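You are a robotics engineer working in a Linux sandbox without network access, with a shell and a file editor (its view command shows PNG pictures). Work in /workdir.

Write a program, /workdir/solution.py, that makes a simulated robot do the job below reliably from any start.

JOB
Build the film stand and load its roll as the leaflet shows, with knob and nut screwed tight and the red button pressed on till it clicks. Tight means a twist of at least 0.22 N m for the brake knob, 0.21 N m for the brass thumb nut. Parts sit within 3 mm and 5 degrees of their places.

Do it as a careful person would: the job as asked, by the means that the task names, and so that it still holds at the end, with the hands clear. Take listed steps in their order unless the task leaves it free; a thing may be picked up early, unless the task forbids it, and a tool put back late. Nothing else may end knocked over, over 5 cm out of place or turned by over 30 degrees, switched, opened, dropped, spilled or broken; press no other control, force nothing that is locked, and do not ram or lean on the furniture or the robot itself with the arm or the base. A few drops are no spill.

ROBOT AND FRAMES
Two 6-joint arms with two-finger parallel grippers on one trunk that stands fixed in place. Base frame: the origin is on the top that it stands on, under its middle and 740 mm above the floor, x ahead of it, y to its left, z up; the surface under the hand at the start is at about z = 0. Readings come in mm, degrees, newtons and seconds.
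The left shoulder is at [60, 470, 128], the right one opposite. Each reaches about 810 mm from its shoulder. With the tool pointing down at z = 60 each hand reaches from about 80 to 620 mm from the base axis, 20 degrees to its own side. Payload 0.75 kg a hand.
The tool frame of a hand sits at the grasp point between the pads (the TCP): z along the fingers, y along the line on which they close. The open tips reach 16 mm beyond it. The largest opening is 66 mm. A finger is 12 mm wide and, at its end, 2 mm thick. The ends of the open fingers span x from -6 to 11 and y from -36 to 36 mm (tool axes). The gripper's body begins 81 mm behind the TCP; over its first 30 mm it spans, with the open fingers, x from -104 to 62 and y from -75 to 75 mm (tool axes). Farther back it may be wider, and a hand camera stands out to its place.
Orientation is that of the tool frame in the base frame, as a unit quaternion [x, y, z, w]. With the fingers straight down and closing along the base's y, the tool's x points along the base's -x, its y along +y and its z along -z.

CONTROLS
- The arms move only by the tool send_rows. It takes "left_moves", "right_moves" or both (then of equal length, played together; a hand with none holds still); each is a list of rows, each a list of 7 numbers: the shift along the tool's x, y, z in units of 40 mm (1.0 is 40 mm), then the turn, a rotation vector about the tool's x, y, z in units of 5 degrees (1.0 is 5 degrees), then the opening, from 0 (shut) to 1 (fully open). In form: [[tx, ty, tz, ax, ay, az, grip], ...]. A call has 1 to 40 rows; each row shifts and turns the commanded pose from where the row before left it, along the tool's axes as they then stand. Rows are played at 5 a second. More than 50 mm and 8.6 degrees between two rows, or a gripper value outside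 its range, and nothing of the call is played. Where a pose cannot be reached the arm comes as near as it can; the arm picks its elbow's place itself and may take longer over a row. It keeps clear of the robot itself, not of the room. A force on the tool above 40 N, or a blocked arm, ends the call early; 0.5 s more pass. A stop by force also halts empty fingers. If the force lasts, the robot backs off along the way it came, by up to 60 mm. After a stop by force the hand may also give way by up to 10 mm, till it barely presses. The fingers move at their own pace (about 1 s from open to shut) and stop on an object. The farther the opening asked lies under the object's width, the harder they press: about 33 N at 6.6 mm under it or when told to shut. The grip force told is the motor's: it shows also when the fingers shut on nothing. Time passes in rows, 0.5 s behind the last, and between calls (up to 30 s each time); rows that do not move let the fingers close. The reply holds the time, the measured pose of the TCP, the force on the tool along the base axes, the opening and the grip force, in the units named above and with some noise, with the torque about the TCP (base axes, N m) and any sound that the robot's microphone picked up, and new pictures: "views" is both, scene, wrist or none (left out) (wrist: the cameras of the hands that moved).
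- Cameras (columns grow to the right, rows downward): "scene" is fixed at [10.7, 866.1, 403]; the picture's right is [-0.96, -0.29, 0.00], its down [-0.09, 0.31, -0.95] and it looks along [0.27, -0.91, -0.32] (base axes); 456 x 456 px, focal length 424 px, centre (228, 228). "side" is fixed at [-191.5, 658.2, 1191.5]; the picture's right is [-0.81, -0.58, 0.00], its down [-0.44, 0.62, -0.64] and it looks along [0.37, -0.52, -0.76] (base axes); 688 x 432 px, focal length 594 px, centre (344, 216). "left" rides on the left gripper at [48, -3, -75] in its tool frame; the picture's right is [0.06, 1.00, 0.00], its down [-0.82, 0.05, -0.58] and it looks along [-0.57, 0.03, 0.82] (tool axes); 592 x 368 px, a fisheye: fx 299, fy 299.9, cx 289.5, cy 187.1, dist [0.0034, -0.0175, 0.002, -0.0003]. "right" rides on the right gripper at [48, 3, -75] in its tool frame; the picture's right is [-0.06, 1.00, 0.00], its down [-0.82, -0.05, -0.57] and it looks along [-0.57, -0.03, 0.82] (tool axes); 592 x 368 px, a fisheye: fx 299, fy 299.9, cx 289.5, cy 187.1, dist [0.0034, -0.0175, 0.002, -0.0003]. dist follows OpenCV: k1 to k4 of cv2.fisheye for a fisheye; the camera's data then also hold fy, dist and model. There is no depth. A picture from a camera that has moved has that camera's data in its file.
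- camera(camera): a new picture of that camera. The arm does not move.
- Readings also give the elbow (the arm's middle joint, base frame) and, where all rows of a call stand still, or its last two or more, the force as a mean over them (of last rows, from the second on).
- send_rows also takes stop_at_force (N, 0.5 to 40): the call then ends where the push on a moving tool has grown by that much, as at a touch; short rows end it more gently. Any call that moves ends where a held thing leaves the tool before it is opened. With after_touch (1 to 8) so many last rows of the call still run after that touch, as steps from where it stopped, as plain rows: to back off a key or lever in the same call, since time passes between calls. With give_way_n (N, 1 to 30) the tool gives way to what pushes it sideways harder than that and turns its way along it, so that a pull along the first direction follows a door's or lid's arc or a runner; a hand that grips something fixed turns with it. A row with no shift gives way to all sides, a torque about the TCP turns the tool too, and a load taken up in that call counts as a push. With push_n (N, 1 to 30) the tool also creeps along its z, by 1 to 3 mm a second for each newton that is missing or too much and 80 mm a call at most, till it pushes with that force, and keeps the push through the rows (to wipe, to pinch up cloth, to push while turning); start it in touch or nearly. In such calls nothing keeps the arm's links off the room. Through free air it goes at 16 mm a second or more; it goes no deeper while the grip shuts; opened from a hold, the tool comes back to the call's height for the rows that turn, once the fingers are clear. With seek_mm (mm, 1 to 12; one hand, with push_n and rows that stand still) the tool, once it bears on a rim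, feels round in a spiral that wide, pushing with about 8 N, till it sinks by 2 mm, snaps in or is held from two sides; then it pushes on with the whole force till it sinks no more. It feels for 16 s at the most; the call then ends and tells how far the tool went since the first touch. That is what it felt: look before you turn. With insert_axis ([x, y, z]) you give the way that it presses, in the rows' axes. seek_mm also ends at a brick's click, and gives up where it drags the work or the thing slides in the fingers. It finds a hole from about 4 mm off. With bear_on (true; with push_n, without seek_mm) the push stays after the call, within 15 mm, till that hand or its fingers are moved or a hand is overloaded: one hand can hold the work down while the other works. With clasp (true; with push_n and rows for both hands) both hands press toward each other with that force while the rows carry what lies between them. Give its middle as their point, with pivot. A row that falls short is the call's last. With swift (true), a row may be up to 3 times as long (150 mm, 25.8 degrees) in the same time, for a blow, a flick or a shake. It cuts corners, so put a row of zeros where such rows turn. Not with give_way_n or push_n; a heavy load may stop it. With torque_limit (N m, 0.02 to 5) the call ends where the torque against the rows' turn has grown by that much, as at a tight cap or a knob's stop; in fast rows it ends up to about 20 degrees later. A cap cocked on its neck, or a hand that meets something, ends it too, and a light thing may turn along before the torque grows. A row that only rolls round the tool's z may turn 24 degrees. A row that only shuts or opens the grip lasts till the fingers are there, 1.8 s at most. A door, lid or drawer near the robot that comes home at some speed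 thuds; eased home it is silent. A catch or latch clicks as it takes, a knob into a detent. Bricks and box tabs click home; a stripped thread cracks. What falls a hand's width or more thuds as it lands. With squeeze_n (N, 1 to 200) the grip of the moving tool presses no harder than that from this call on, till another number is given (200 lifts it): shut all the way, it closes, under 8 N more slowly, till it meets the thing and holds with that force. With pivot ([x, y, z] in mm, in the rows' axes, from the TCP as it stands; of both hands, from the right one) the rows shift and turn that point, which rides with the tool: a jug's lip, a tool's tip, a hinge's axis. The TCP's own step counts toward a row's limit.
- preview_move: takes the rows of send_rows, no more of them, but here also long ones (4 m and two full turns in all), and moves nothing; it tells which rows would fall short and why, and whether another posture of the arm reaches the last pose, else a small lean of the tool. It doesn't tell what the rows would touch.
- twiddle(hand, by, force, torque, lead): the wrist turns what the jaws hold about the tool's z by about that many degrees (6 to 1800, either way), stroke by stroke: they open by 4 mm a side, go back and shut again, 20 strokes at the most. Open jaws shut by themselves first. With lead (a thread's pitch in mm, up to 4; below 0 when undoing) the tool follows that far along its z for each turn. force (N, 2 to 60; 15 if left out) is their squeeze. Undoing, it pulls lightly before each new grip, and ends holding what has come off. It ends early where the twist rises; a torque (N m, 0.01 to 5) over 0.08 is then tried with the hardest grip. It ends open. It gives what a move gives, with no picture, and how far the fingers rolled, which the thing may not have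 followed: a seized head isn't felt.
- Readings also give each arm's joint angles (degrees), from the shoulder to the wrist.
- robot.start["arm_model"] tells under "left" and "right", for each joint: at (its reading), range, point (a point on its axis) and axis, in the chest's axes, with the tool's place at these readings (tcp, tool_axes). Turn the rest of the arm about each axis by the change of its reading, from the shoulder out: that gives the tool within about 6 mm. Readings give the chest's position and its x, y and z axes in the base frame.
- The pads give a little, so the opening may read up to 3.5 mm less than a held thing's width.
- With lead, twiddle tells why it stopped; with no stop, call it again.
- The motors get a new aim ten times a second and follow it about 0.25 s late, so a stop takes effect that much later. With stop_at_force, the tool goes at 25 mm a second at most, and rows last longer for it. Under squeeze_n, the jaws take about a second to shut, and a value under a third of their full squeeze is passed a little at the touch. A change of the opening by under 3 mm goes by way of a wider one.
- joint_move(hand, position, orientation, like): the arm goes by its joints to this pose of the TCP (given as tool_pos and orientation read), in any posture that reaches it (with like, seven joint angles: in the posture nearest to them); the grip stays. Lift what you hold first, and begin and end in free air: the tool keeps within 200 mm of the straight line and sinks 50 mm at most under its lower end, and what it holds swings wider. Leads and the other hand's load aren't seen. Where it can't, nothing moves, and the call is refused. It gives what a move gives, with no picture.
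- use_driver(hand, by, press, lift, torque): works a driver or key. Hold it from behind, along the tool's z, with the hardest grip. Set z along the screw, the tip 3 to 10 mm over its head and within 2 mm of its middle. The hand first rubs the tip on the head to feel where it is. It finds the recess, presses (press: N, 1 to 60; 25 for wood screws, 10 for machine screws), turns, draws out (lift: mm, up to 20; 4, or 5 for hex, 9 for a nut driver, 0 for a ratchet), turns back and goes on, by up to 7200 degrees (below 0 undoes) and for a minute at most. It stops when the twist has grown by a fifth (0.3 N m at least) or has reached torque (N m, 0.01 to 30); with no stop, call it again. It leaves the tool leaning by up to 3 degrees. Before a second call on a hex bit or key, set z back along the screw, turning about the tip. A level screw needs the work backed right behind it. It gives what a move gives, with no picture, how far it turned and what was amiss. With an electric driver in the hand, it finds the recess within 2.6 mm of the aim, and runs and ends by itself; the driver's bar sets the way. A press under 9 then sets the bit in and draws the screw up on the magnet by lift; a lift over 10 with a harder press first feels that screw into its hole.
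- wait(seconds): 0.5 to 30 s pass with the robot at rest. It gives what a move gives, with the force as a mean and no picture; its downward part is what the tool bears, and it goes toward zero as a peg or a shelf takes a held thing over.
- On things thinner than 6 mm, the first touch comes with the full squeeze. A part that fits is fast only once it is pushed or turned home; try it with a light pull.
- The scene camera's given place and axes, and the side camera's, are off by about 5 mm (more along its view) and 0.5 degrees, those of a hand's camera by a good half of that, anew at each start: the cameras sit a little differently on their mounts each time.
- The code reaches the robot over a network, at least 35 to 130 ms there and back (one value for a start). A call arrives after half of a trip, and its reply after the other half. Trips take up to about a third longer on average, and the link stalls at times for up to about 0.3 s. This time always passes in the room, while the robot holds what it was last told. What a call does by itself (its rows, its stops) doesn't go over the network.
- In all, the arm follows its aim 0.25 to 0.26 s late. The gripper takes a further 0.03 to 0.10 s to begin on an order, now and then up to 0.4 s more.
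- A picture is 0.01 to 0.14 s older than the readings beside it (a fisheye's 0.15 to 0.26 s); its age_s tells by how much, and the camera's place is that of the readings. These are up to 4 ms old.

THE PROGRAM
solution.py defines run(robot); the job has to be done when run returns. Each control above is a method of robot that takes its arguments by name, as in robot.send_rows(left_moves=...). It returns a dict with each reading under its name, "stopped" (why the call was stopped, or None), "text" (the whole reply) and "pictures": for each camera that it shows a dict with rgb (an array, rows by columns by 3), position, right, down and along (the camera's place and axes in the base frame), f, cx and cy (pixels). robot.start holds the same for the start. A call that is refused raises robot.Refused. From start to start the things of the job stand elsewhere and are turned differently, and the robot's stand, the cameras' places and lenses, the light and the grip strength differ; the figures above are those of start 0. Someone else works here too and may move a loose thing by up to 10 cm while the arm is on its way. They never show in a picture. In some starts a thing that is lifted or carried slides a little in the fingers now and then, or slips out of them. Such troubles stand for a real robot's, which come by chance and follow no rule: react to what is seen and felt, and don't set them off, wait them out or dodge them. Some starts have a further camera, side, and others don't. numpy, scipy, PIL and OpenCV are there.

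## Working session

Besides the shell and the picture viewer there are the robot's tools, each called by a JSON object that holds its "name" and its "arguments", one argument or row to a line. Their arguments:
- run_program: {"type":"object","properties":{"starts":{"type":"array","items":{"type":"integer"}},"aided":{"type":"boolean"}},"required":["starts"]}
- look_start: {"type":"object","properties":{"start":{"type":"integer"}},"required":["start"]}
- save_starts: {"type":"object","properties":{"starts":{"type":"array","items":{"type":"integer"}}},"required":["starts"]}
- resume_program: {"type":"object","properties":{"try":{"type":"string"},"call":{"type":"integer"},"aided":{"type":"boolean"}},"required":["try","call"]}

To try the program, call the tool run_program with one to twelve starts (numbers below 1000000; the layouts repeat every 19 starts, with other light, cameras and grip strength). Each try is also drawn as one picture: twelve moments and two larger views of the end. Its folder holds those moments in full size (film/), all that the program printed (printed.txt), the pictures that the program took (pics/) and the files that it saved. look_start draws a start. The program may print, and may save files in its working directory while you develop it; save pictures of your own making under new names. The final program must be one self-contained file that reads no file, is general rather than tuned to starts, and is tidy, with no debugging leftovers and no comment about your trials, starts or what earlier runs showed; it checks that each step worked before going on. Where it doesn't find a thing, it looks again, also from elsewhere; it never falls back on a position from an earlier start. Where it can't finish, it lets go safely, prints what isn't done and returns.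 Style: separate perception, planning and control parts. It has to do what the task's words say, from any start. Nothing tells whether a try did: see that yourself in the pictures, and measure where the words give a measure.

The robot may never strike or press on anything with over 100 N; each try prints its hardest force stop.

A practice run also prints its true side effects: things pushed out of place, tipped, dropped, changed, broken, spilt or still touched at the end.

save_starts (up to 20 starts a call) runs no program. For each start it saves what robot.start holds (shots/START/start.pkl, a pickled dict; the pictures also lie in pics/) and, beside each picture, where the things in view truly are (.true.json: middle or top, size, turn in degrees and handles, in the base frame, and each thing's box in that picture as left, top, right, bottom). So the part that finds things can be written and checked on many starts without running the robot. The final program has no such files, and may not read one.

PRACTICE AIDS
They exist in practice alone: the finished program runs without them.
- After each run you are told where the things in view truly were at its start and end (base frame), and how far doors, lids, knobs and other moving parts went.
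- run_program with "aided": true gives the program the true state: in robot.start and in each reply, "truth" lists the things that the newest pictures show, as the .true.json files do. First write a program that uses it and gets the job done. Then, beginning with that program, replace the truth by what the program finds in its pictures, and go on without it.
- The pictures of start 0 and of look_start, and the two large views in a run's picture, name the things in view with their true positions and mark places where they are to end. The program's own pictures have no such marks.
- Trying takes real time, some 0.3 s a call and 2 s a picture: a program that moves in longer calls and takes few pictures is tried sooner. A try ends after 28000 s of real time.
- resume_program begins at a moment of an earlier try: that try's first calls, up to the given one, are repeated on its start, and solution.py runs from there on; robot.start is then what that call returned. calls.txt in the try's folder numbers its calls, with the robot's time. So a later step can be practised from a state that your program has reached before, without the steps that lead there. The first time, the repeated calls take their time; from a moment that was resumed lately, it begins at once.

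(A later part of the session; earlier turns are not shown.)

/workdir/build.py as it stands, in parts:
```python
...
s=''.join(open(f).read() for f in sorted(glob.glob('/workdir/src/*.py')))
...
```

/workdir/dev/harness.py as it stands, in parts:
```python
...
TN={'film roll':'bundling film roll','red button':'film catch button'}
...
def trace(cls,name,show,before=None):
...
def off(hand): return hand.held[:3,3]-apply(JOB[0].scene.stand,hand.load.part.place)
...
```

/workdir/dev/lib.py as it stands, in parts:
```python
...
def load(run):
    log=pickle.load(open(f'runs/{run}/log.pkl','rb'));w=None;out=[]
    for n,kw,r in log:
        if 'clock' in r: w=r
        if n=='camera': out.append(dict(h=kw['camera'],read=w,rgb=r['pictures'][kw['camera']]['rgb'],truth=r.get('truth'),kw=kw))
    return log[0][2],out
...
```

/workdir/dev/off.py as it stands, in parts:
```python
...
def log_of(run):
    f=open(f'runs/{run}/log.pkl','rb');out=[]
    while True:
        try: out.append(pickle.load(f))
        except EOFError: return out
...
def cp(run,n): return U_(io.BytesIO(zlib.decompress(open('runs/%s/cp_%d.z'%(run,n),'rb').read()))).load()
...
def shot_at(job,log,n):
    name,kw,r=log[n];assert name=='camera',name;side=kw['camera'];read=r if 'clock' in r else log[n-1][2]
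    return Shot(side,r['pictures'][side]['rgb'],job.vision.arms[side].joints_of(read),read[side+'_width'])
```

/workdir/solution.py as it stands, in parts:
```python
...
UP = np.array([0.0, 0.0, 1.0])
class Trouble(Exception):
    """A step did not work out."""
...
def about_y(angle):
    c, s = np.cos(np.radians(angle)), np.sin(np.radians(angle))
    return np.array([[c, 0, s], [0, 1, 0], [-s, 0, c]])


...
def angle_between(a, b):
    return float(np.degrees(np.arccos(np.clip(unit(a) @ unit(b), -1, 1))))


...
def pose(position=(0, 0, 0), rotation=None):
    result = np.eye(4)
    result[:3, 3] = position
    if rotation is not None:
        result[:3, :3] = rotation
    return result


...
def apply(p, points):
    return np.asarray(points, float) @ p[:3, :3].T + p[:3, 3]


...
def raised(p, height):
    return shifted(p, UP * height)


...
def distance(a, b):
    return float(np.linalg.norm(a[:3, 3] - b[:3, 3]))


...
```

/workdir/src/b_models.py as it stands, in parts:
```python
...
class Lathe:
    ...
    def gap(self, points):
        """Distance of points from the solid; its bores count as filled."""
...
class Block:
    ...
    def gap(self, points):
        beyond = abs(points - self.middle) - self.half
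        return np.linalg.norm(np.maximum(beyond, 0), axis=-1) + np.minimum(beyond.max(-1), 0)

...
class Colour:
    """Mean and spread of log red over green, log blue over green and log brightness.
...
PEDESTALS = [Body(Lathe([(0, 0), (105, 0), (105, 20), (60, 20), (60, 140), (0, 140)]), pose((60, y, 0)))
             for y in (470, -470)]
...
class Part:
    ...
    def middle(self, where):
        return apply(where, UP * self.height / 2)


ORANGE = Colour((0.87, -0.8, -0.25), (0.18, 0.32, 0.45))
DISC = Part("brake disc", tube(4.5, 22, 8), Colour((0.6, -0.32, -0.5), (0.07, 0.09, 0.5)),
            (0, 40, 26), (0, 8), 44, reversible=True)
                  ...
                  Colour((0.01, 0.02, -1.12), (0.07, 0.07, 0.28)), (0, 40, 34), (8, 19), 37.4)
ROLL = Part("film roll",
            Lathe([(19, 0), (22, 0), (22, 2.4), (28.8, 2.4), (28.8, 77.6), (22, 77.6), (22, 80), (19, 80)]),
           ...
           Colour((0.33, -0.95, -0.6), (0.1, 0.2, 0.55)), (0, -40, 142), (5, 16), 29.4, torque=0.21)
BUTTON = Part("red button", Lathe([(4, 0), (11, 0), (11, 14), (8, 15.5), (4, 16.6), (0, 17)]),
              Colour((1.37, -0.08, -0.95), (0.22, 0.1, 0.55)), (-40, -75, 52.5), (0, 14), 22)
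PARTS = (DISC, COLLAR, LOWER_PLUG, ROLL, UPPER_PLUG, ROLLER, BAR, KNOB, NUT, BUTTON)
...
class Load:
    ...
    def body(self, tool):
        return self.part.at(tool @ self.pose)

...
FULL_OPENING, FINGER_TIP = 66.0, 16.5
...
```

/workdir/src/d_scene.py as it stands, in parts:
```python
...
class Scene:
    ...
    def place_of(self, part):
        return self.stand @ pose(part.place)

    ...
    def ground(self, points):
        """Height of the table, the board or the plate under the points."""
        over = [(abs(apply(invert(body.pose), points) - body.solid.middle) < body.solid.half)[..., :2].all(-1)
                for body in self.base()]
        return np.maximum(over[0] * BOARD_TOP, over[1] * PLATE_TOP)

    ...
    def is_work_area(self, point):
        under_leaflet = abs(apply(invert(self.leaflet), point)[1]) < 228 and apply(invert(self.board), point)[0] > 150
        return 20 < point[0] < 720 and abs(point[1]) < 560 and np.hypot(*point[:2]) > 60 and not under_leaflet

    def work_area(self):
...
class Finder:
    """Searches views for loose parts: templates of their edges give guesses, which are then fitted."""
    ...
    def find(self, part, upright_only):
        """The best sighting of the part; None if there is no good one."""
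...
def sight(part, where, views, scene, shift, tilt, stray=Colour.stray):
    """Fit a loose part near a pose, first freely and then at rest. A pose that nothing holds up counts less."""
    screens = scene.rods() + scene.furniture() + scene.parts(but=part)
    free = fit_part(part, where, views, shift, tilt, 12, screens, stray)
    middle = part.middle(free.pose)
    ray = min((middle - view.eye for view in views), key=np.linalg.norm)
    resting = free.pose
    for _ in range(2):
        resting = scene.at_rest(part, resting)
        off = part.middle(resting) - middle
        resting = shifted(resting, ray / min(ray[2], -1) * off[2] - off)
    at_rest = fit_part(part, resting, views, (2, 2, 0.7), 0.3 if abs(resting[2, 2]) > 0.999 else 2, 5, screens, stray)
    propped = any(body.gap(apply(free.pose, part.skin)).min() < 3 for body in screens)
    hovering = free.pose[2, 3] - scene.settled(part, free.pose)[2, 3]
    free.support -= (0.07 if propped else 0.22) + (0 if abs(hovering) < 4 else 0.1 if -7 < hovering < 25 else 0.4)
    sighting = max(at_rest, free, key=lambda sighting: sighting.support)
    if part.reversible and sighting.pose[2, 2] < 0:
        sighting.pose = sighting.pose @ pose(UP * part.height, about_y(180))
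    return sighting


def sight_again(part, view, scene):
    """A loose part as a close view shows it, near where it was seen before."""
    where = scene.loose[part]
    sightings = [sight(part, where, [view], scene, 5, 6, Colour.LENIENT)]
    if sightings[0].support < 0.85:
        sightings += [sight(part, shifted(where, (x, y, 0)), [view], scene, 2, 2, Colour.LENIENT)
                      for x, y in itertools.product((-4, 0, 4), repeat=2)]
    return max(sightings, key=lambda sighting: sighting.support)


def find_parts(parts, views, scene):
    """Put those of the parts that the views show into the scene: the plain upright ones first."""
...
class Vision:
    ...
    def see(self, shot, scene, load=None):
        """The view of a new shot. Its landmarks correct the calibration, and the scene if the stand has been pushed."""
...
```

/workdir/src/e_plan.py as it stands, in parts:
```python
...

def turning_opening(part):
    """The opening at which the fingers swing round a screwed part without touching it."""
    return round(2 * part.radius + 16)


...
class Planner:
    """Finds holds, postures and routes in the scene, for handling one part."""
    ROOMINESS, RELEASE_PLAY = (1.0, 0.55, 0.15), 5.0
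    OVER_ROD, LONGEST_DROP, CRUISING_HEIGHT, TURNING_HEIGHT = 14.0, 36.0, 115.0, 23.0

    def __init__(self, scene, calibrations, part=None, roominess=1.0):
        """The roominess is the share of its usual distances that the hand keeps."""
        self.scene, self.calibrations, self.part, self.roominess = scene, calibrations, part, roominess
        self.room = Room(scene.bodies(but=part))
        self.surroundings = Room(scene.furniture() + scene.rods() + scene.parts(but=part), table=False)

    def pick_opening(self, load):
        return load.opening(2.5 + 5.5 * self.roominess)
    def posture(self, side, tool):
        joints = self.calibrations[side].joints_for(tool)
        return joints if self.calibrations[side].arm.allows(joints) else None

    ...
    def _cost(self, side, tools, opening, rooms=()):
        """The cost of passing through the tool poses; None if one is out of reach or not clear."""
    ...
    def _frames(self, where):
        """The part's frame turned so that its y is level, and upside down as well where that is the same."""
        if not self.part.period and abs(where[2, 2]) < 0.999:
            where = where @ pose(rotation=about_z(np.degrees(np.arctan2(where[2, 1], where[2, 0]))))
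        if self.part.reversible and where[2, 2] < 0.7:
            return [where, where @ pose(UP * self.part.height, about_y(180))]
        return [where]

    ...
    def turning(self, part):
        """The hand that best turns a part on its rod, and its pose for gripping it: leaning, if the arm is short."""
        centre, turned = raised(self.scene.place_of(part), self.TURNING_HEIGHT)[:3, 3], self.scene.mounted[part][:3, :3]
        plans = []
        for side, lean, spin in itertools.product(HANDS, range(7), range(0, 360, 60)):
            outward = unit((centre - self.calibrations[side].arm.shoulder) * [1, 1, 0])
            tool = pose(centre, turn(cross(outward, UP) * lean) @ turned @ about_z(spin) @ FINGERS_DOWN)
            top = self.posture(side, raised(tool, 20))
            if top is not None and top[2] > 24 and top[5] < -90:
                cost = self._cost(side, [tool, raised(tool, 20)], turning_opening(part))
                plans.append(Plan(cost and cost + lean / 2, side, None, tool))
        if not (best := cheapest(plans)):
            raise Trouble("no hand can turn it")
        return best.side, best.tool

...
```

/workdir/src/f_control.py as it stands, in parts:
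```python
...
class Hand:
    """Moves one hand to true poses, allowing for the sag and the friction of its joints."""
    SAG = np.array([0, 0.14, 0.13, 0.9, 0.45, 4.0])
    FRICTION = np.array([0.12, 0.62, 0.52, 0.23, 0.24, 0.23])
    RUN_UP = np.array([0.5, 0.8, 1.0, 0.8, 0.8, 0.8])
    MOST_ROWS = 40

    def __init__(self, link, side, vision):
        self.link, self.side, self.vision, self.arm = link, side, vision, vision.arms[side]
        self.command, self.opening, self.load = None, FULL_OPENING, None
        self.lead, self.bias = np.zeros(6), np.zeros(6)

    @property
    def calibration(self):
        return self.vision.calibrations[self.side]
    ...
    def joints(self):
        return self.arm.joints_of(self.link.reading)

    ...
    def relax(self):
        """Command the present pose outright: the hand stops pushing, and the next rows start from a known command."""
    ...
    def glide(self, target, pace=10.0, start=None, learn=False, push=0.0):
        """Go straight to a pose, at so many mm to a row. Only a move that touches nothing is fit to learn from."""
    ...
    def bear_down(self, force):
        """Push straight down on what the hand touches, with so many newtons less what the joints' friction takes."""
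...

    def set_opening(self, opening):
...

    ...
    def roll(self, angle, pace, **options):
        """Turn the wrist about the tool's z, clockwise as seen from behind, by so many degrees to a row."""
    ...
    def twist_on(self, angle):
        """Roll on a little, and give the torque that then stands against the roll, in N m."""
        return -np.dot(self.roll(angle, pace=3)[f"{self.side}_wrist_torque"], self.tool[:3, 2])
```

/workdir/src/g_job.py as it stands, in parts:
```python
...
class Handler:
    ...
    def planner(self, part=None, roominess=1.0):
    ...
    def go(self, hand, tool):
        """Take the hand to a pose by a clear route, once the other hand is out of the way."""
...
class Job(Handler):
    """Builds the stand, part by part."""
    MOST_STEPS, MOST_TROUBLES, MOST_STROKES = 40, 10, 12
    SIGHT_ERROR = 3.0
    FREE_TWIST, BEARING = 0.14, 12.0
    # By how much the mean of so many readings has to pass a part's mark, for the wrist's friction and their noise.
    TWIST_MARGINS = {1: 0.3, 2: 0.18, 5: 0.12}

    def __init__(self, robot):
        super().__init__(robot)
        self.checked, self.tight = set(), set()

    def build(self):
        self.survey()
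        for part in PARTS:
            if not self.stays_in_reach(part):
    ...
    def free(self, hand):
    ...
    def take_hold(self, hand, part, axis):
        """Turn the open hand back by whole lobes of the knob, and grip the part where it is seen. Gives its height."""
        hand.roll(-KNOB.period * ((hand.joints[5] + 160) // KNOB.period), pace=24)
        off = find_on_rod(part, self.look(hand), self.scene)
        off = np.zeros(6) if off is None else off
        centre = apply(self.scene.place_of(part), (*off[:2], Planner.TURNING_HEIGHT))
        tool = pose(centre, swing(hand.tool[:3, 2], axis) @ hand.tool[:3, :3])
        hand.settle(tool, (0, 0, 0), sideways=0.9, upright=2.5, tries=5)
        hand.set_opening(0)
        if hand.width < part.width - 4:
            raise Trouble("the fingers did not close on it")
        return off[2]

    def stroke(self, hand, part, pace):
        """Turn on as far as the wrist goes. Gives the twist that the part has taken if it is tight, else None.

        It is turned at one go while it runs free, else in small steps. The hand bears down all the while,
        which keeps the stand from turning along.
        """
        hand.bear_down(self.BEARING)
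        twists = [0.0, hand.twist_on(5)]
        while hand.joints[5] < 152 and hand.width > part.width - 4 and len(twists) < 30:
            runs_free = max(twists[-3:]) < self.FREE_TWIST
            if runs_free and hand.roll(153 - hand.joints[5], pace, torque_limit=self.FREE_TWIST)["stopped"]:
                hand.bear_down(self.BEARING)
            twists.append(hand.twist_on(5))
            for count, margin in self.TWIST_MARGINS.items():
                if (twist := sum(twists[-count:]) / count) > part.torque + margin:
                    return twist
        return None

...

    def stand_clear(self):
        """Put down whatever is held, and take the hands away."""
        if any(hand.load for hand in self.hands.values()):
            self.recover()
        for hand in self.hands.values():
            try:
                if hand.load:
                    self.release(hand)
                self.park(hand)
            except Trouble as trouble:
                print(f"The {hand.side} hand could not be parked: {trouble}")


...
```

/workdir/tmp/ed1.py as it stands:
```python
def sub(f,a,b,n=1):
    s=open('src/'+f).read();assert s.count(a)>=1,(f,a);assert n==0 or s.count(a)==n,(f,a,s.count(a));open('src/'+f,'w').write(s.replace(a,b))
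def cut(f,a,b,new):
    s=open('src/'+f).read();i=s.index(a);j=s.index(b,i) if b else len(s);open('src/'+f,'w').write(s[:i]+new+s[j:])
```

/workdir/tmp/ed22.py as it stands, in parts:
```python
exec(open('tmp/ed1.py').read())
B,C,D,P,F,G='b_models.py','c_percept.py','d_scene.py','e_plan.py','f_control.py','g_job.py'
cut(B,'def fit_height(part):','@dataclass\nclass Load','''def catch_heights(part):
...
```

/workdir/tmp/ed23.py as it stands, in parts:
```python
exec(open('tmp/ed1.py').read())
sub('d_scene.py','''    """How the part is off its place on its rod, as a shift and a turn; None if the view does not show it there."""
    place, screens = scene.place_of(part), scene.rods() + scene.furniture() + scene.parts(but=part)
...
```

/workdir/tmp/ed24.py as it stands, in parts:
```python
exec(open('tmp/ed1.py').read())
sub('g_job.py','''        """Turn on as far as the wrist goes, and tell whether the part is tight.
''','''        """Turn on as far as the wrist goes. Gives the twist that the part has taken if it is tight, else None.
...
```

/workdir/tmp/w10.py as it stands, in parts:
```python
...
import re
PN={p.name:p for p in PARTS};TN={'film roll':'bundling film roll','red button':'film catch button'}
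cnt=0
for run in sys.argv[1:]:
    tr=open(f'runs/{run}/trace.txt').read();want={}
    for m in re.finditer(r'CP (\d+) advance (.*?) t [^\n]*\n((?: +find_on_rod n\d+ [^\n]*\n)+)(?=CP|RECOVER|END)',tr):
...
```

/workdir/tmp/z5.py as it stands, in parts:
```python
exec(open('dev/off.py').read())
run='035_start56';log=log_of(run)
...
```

View /workdir/tmp/z4.png

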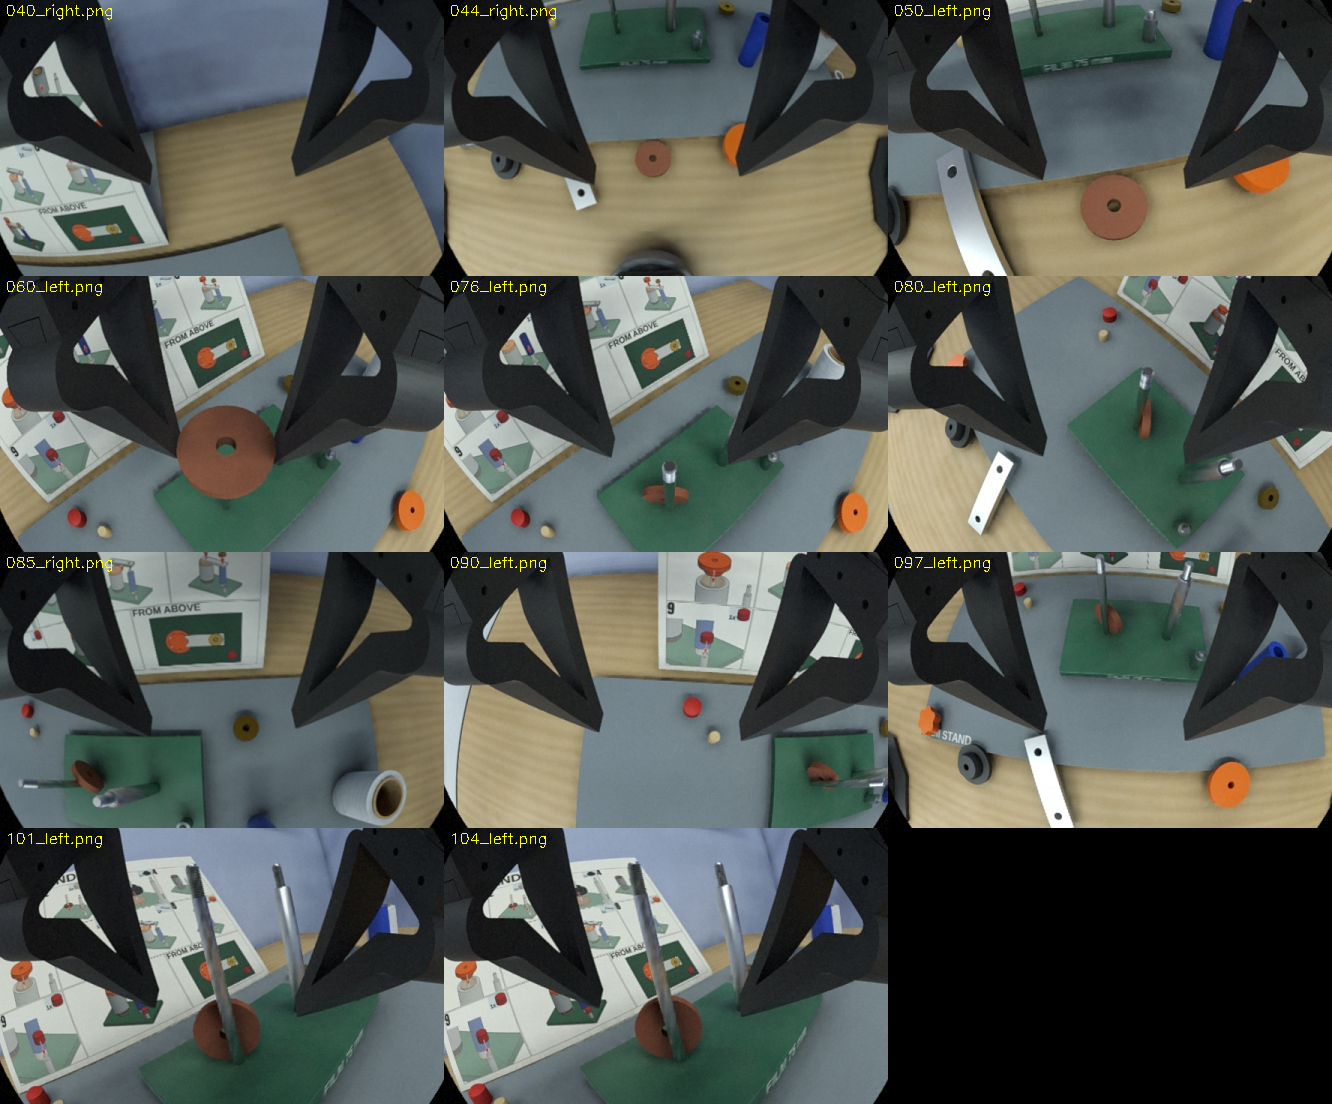

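```bash
cd /workdir && cp -r src bak/src_8 && cat > tmp/ed25.py <<'EOF'
exec(open('tmp/ed1.py').read())
# --- tightening
sub('e_plan.py','''def turning_opening(part):''','''def turning_height(part):
    """How far above a screwed part's place the tool grips it: high up, so that the fingertips pass over the bar."""
    return part.band[0] + 4 + FINGER_TIP


def turning_opening(part):''')
sub('e_plan.py','''    OVER_ROD, LONGEST_DROP, CRUISING_HEIGHT, TURNING_HEIGHT = 14.0, 36.0, 115.0, 23.0
''','''    OVER_ROD, LONGEST_DROP, CRUISING_HEIGHT = 14.0, 36.0, 115.0
''')
sub('e_plan.py','''        centre, turned = raised(self.scene.place_of(part), self.TURNING_HEIGHT)[:3, 3], self.scene.mounted[part][:3, :3]
''','''        centre, turned = apply(self.scene.place_of(part), UP * turning_height(part)), self.scene.mounted[part][:3, :3]
''')
sub('e_plan.py','''            top = self.posture(side, raised(tool, 20))
            if top is not None and top[2] > 24 and top[5] < -90:
                cost = self._cost(side, [tool, raised(tool, 20)], turning_opening(part))
''','''            top = self.posture(side, raised(tool, 16))
            if top is not None and top[2] > 24 and top[5] < -90:
                cost = self._cost(side, [tool, raised(tool, 16)], turning_opening(part))
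''')
sub('f_control.py','''    MOST_ROWS = 40
''','''    ROLL_FRICTION, MOST_ROWS = 0.06, 40
''')
sub('f_control.py','''        """Roll on a little, and give the torque that then stands against the roll, in N m."""
        return -np.dot(self.roll(angle, pace=3)[f"{self.side}_wrist_torque"], self.tool[:3, 2])
''','''        """Roll on a little, and give the torque that then stands against the roll beyond the wrist's own, in N m."""
        torque = self.roll(angle, pace=3)[f"{self.side}_wrist_torque"]
        return -np.dot(torque, self.tool[:3, 2]) - self.ROLL_FRICTION
''')
sub('g_job.py','''    MOST_STEPS, MOST_TROUBLES, MOST_STROKES = 40, 10, 12
    SIGHT_ERROR = 3.0
    FREE_TWIST, BEARING = 0.14, 12.0
    # By how much the mean of so many readings has to pass a part's mark, for the wrist's friction and their noise.
    TWIST_MARGINS = {1: 0.3, 2: 0.18, 5: 0.12}
''','''    MOST_STEPS, MOST_TROUBLES, MOST_STROKES = 60, 14, 14
    SIGHT_ERROR = 3.0
    FREE_TWIST, RISING_TWIST, BEARING = 0.08, 0.14, 12.0
    # By how much the mean of so many of the highest twists has to pass a part's mark, for the readings' noise.
    TWIST_MARGINS = {1: 0.24, 2: 0.13, 4: 0.07}
''')
sub('g_job.py','Planner.TURNING_HEIGHT','turning_height(part)')
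cut('g_job.py','    def stroke(self','    def stand_clear','''    def holds_squarely(self, hand, part):
        """Whether the fingers are round the part and well over the bar, so that any twist is that of the thread."""
        x, y, z = (hand.tool - self.scene.place_of(part))[:3, 3]
        return hand.width > part.width - 4 and np.hypot(x, y) < 6 and z - FINGER_TIP > 3.5

    def tight_twist(self, part, twists):
        """The twist that the part has taken, if the readings show it to be well over the mark; else None."""
        for count, margin in self.TWIST_MARGINS.items():
            if (twist := sum(sorted(twists)[-count:]) / count) > part.torque + margin:
                return twist
        return None

    def stroke(self, hand, part, pace, twists):
        """Turn on till the part is tight, the wrist is at its end or the hold is lost, adding to the twists read.

        It is turned at one go while it runs free, else in small steps. The hand bears down all the while,
        which keeps the stand from turning along.
        """
        hand.bear_down(self.BEARING)
        for _ in range(30):
            twist = hand.twist_on(5)
            if not self.holds_squarely(hand, part):
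                return
            twists.append(twist)
            if self.tight_twist(part, twists) or hand.joints[5] > 152:
                return
            runs_free = max(twists[-3:]) < self.FREE_TWIST
            if runs_free and hand.roll(153 - hand.joints[5], pace, torque_limit=self.RISING_TWIST)["stopped"]:
                hand.bear_down(self.BEARING)

    def screw(self, part):
        """Run a part down its thread stroke by stroke, till it is tight."""
        side, tool = self.planner().turning(part)
        hand, twists = self.hands[side], []
        self.checked.discard(part)
        self.tight.discard(part)
        hand.opening = turning_opening(part)
        self.go(hand, raised(tool, 10))
        for _ in range(self.MOST_STROKES):
            height = self.take_hold(hand, part, tool[:3, 2])
            self.stroke(hand, part, 16 if height > 2 else 9, twists)
            hand.relax()
            hand.set_opening(turning_opening(part))
            hand.glide(raised(hand.tool, 10))
            if twist := self.tight_twist(part, twists):
                print(f"{part.name}: tightened with a twist of {twist:.2f} N m")
                self.tight.add(part)
                return
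        raise Trouble("it does not get tight")

''')
# --- perception
sub('d_scene.py','''        return 20 < point[0] < 720 and abs(point[1]) < 560 and np.hypot(*point[:2]) > 60 and not under_leaflet
''','''        under_robot = np.hypot(*point[:2]) < 60 or any(distance(pose(point), foot.pose) < 102 for foot in PEDESTALS)
        return 20 < point[0] < 720 and abs(point[1]) < 560 and not under_robot and not under_leaflet
''')
sub('d_scene.py','''    """Fit a loose part near a pose, first freely and then at rest. A pose that nothing holds up counts less."""
''','''    """Fit a loose part near a pose, first freely and then at rest.

    A free pose counts less, unless something is near that may hold it up: another thing, or a step in the ground.
    """
''')
sub('d_scene.py','''    propped = any(body.gap(apply(free.pose, part.skin)).min() < 3 for body in screens)
''','''    skin = apply(free.pose, part.skin)
    propped = np.ptp(scene.ground(skin)) > 0 or any(body.gap(skin).min() < 3 for body in screens)
''')
sub('d_scene.py','''        sighting.pose = sighting.pose @ pose(UP * part.height, about_y(180))
''','''        sighting.pose = part.turned_over(sighting.pose)
''')
sub('e_plan.py','''            return [where, where @ pose(UP * self.part.height, about_y(180))]
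''','''            return [where, self.part.turned_over(where)]
''')
sub('b_models.py','''        return apply(where, UP * self.height / 2)
''','''        return apply(where, UP * self.height / 2)

    def turned_over(self, where):
        return where @ pose(UP * self.height, about_y(180))
''')
sub('d_scene.py','''    """A loose part as a close view shows it, near where it was seen before."""
''','''    """A loose part as a close view shows it, near where it was seen before; it may prove to lie the other way up."""
''')
sub('d_scene.py','''                      for x, y in itertools.product((-4, 0, 4), repeat=2)]
    return max(sightings, key=lambda sighting: sighting.support)
''','''                      for x, y in itertools.product((-4, 0, 4), repeat=2)]
    if not part.reversible:
        sightings.append(sight(part, part.turned_over(where), [view], scene, 5, 6, Colour.LENIENT))
    return max(sightings, key=lambda sighting: sighting.support)
''')
EOF
python3 tmp/ed25.py && python3 build.py dev/none.py && cp bak/solution_034.py solution.py && cat > tmp/z7.py <<'EOF'
# close-look regression: expected pose vs flipped pose vs a full search, against truth
exec(open('dev/off.py').read())
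import re
PN={p.name:p for p in PARTS};TN={'film roll':'bundling film roll','red button':'film catch button'}
full=os.environ.get('FULL')
def tilt(p): return angle_between(p[:3,2],UP)
for run in sys.argv[1:]:
    tr=open(f'runs/{run}/trace.txt').read();want={}
    for m in re.finditer(r'CP (\d+) (?:advance|move_aside) (.*?) t [^\n]*\n   plan [^\n]*\n(?:   find_parts[^\n]*\n)?   close_in n(\d+)',tr): want[int(m[3])]=(int(m[1]),PN[m[2]])
    f=open(f'runs/{run}/log.pkl','rb');prev=None;n=0;truth={}
    while n<=max(want):
        e=pickle.load(f);truth.update({t['name']:t for t in e[2].get('truth') or []})
        if n in want:
            job=cp(run,want[n][0]);part=want[n][1];sc=job.scene;v=job.vision.see(shot_at(job,{n:e,n-1:prev},n),sc);t=truth[TN.get(part.name,part.name)]
            w=sc.loose[part];a=sight(part,w,[v],sc,5,6,Colour.LENIENT);s=sight_again(part,v,sc)
            b=None if part.reversible else sight(part,part.turned_over(w),[v],sc,5,6,Colour.LENIENT)
            o='%s n%d %-16s true t%3d d%3.0f | exp %.2f t%3.0f | again %.2f t%3.0f'%(run,n,part.name,t['tilt'],np.linalg.norm(part.middle(s.pose)-t['centre']),a.support,tilt(a.pose),s.support,tilt(s.pose))
            if b: o+=' | flip %.2f t%3.0f'%(b.support,tilt(b.pose))
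            if full:
                del sc.loose[part];c=Finder([v],sc).find(part,False)
                if c: o+=' | full %.2f t%3.0f d%.0f'%(c.support,tilt(c.pose),np.linalg.norm(part.middle(c.pose)-t['centre']))
            print(o,flush=True)
        prev=e;n+=1
EOF
(python3 tmp/z7.py $(ls runs | grep -E '^030_') > tmp/z7a.txt 2>&1 &) ; time python3 tmp/z7.py $(ls runs | grep -E '^(035|022)_') > tmp/z7b.txt 2>&1; sleep 8; cat tmp/z7a.txt tmp/z7b.txt > tmp/z7.txt; wc -l tmp/z7.txt; python3 - <<'EOF'
import re,numpy as np,collections
D=collections.defaultdict(list)
for l in open('/workdir/tmp/z7.txt'):
    m=re.match(r'(\S+) n(\d+) (.{16}) true t *(\d+) d *(\d+) \| exp (\S+) t *(\d+) \| again (\S+) t *(\d+)(?: \| flip (\S+) t *(\d+))?',l)
    if not m: print('??',l[:200]);continue
    tt=int(m[4]);at=int(m[9]);err=min(abs(tt-at),abs(180-tt-at)) if m[10] is None else abs(tt-at)
    if err>6 or float(m[8])<0.72: print(l.rstrip())
    elif m[10]: D[m[3]].append(float(m[8])-float(m[10]))
for k,v in D.items(): print(k,len(v),np.sort(v)[:8].round(2))
EOF
```

```text
2443 lines
257 tmp/z7.txt
030_start24 n38 brake disc       true t  0 d 46 | exp 0.03 t  0 | again 0.04 t  0
030_start28 n48 brake disc       true t  0 d 71 | exp 0.01 t  0 | again 0.02 t  0
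030_start29 n87 lower core plug  true t 21 d  3 | exp 0.71 t 21 | again 0.71 t 21 | flip 0.46 t150
030_start29 n200 brake knob       true t 36 d  4 | exp 0.42 t  9 | again 0.47 t  9 | flip 0.46 t162
030_start29 n358 brass thumb nut  true t  0 d 68 | exp 0.01 t  0 | again 0.02 t  0 | flip 0.01 t180
030_start32 n139 upper core plug  true t  0 d 99 | exp 0.05 t  0 | again 0.09 t  0 | flip 0.07 t180
030_start32 n262 bridge bar       true t  0 d159 | exp 0.20 t 12 | again 0.21 t 11
030_start33 n111 film roll        true t  0 d 82 | exp 0.07 t  0 | again 0.08 t  0
030_start36 n206 bridge bar       true t  0 d 93 | exp 0.02 t  0 | again 0.02 t  0
022_start10 n226 brake knob       true t 36 d  3 | exp 0.39 t  0 | again 0.43 t  4 | flip 0.34 t169
022_start11 n48 brake disc       true t  0 d 72 | exp 0.03 t  0 | again 0.05 t  0
022_start9 n138 upper core plug  true t  0 d 52 | exp 0.05 t  0 | again 0.07 t  0 | flip 0.06 t180
035_start52 n349 brass thumb nut  true t  0 d 69 | exp 0.01 t  0 | again 0.01 t  0 | flip 0.01 t180
lower core plug  27 [0.31 0.33 0.37 0.39 0.4  0.4  0.41 0.41]
upper core plug  24 [0.35 0.36 0.43 0.43 0.44 0.44 0.45 0.45]
brake knob       22 [0.17 0.18 0.19 0.19 0.2  0.2  0.2  0.21]
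brass thumb nut  23 [0.13 0.21 0.22 0.23 0.23 0.23 0.23 0.24]
red button       23 [0.07 0.07 0.07 0.07 0.08 0.08 0.08 0.08]
real	0m26.258s
user	0m24.691s
sys	0m0.441s
```

```bash
cd /workdir && ls && ls src dev && wc -l src/*.py solution.py && cat build.py
```

```text
bak
build.py
data
dev
kin0.py
pics
runs
shots
solution.py
src
start0
tmp
tools_m.py
dev:
cam.py
ds.py
e1.py
e2.py
e3.py
e4.py
e5.py
exp_common.py
fit0.py
fromrun.py
harness.py
harvest.py
kin.py
layouts.py
lib.py
none.py
off.py
x_knob.py
x_slide.py

src:
a_geometry.py
b_models.py
c_percept.py
d_scene.py
e_plan.py
f_control.py
g_job.py
   117 src/a_geometry.py
   474 src/b_models.py
   304 src/c_percept.py
   450 src/d_scene.py
   330 src/e_plan.py
   192 src/f_control.py
   493 src/g_job.py
  2331 solution.py
  4691 total
import glob,sys
s=''.join(open(f).read() for f in sorted(glob.glob('/workdir/src/*.py')))
if len(sys.argv)>1: s+='\n'+open('/workdir/dev/harness.py').read()+'\n'+'\n'.join(open(f).read() for f in sys.argv[1:])
open('/workdir/solution.py','w').write(s);compile(s,'solution.py','exec');print(len(s.splitlines()),'lines')
```

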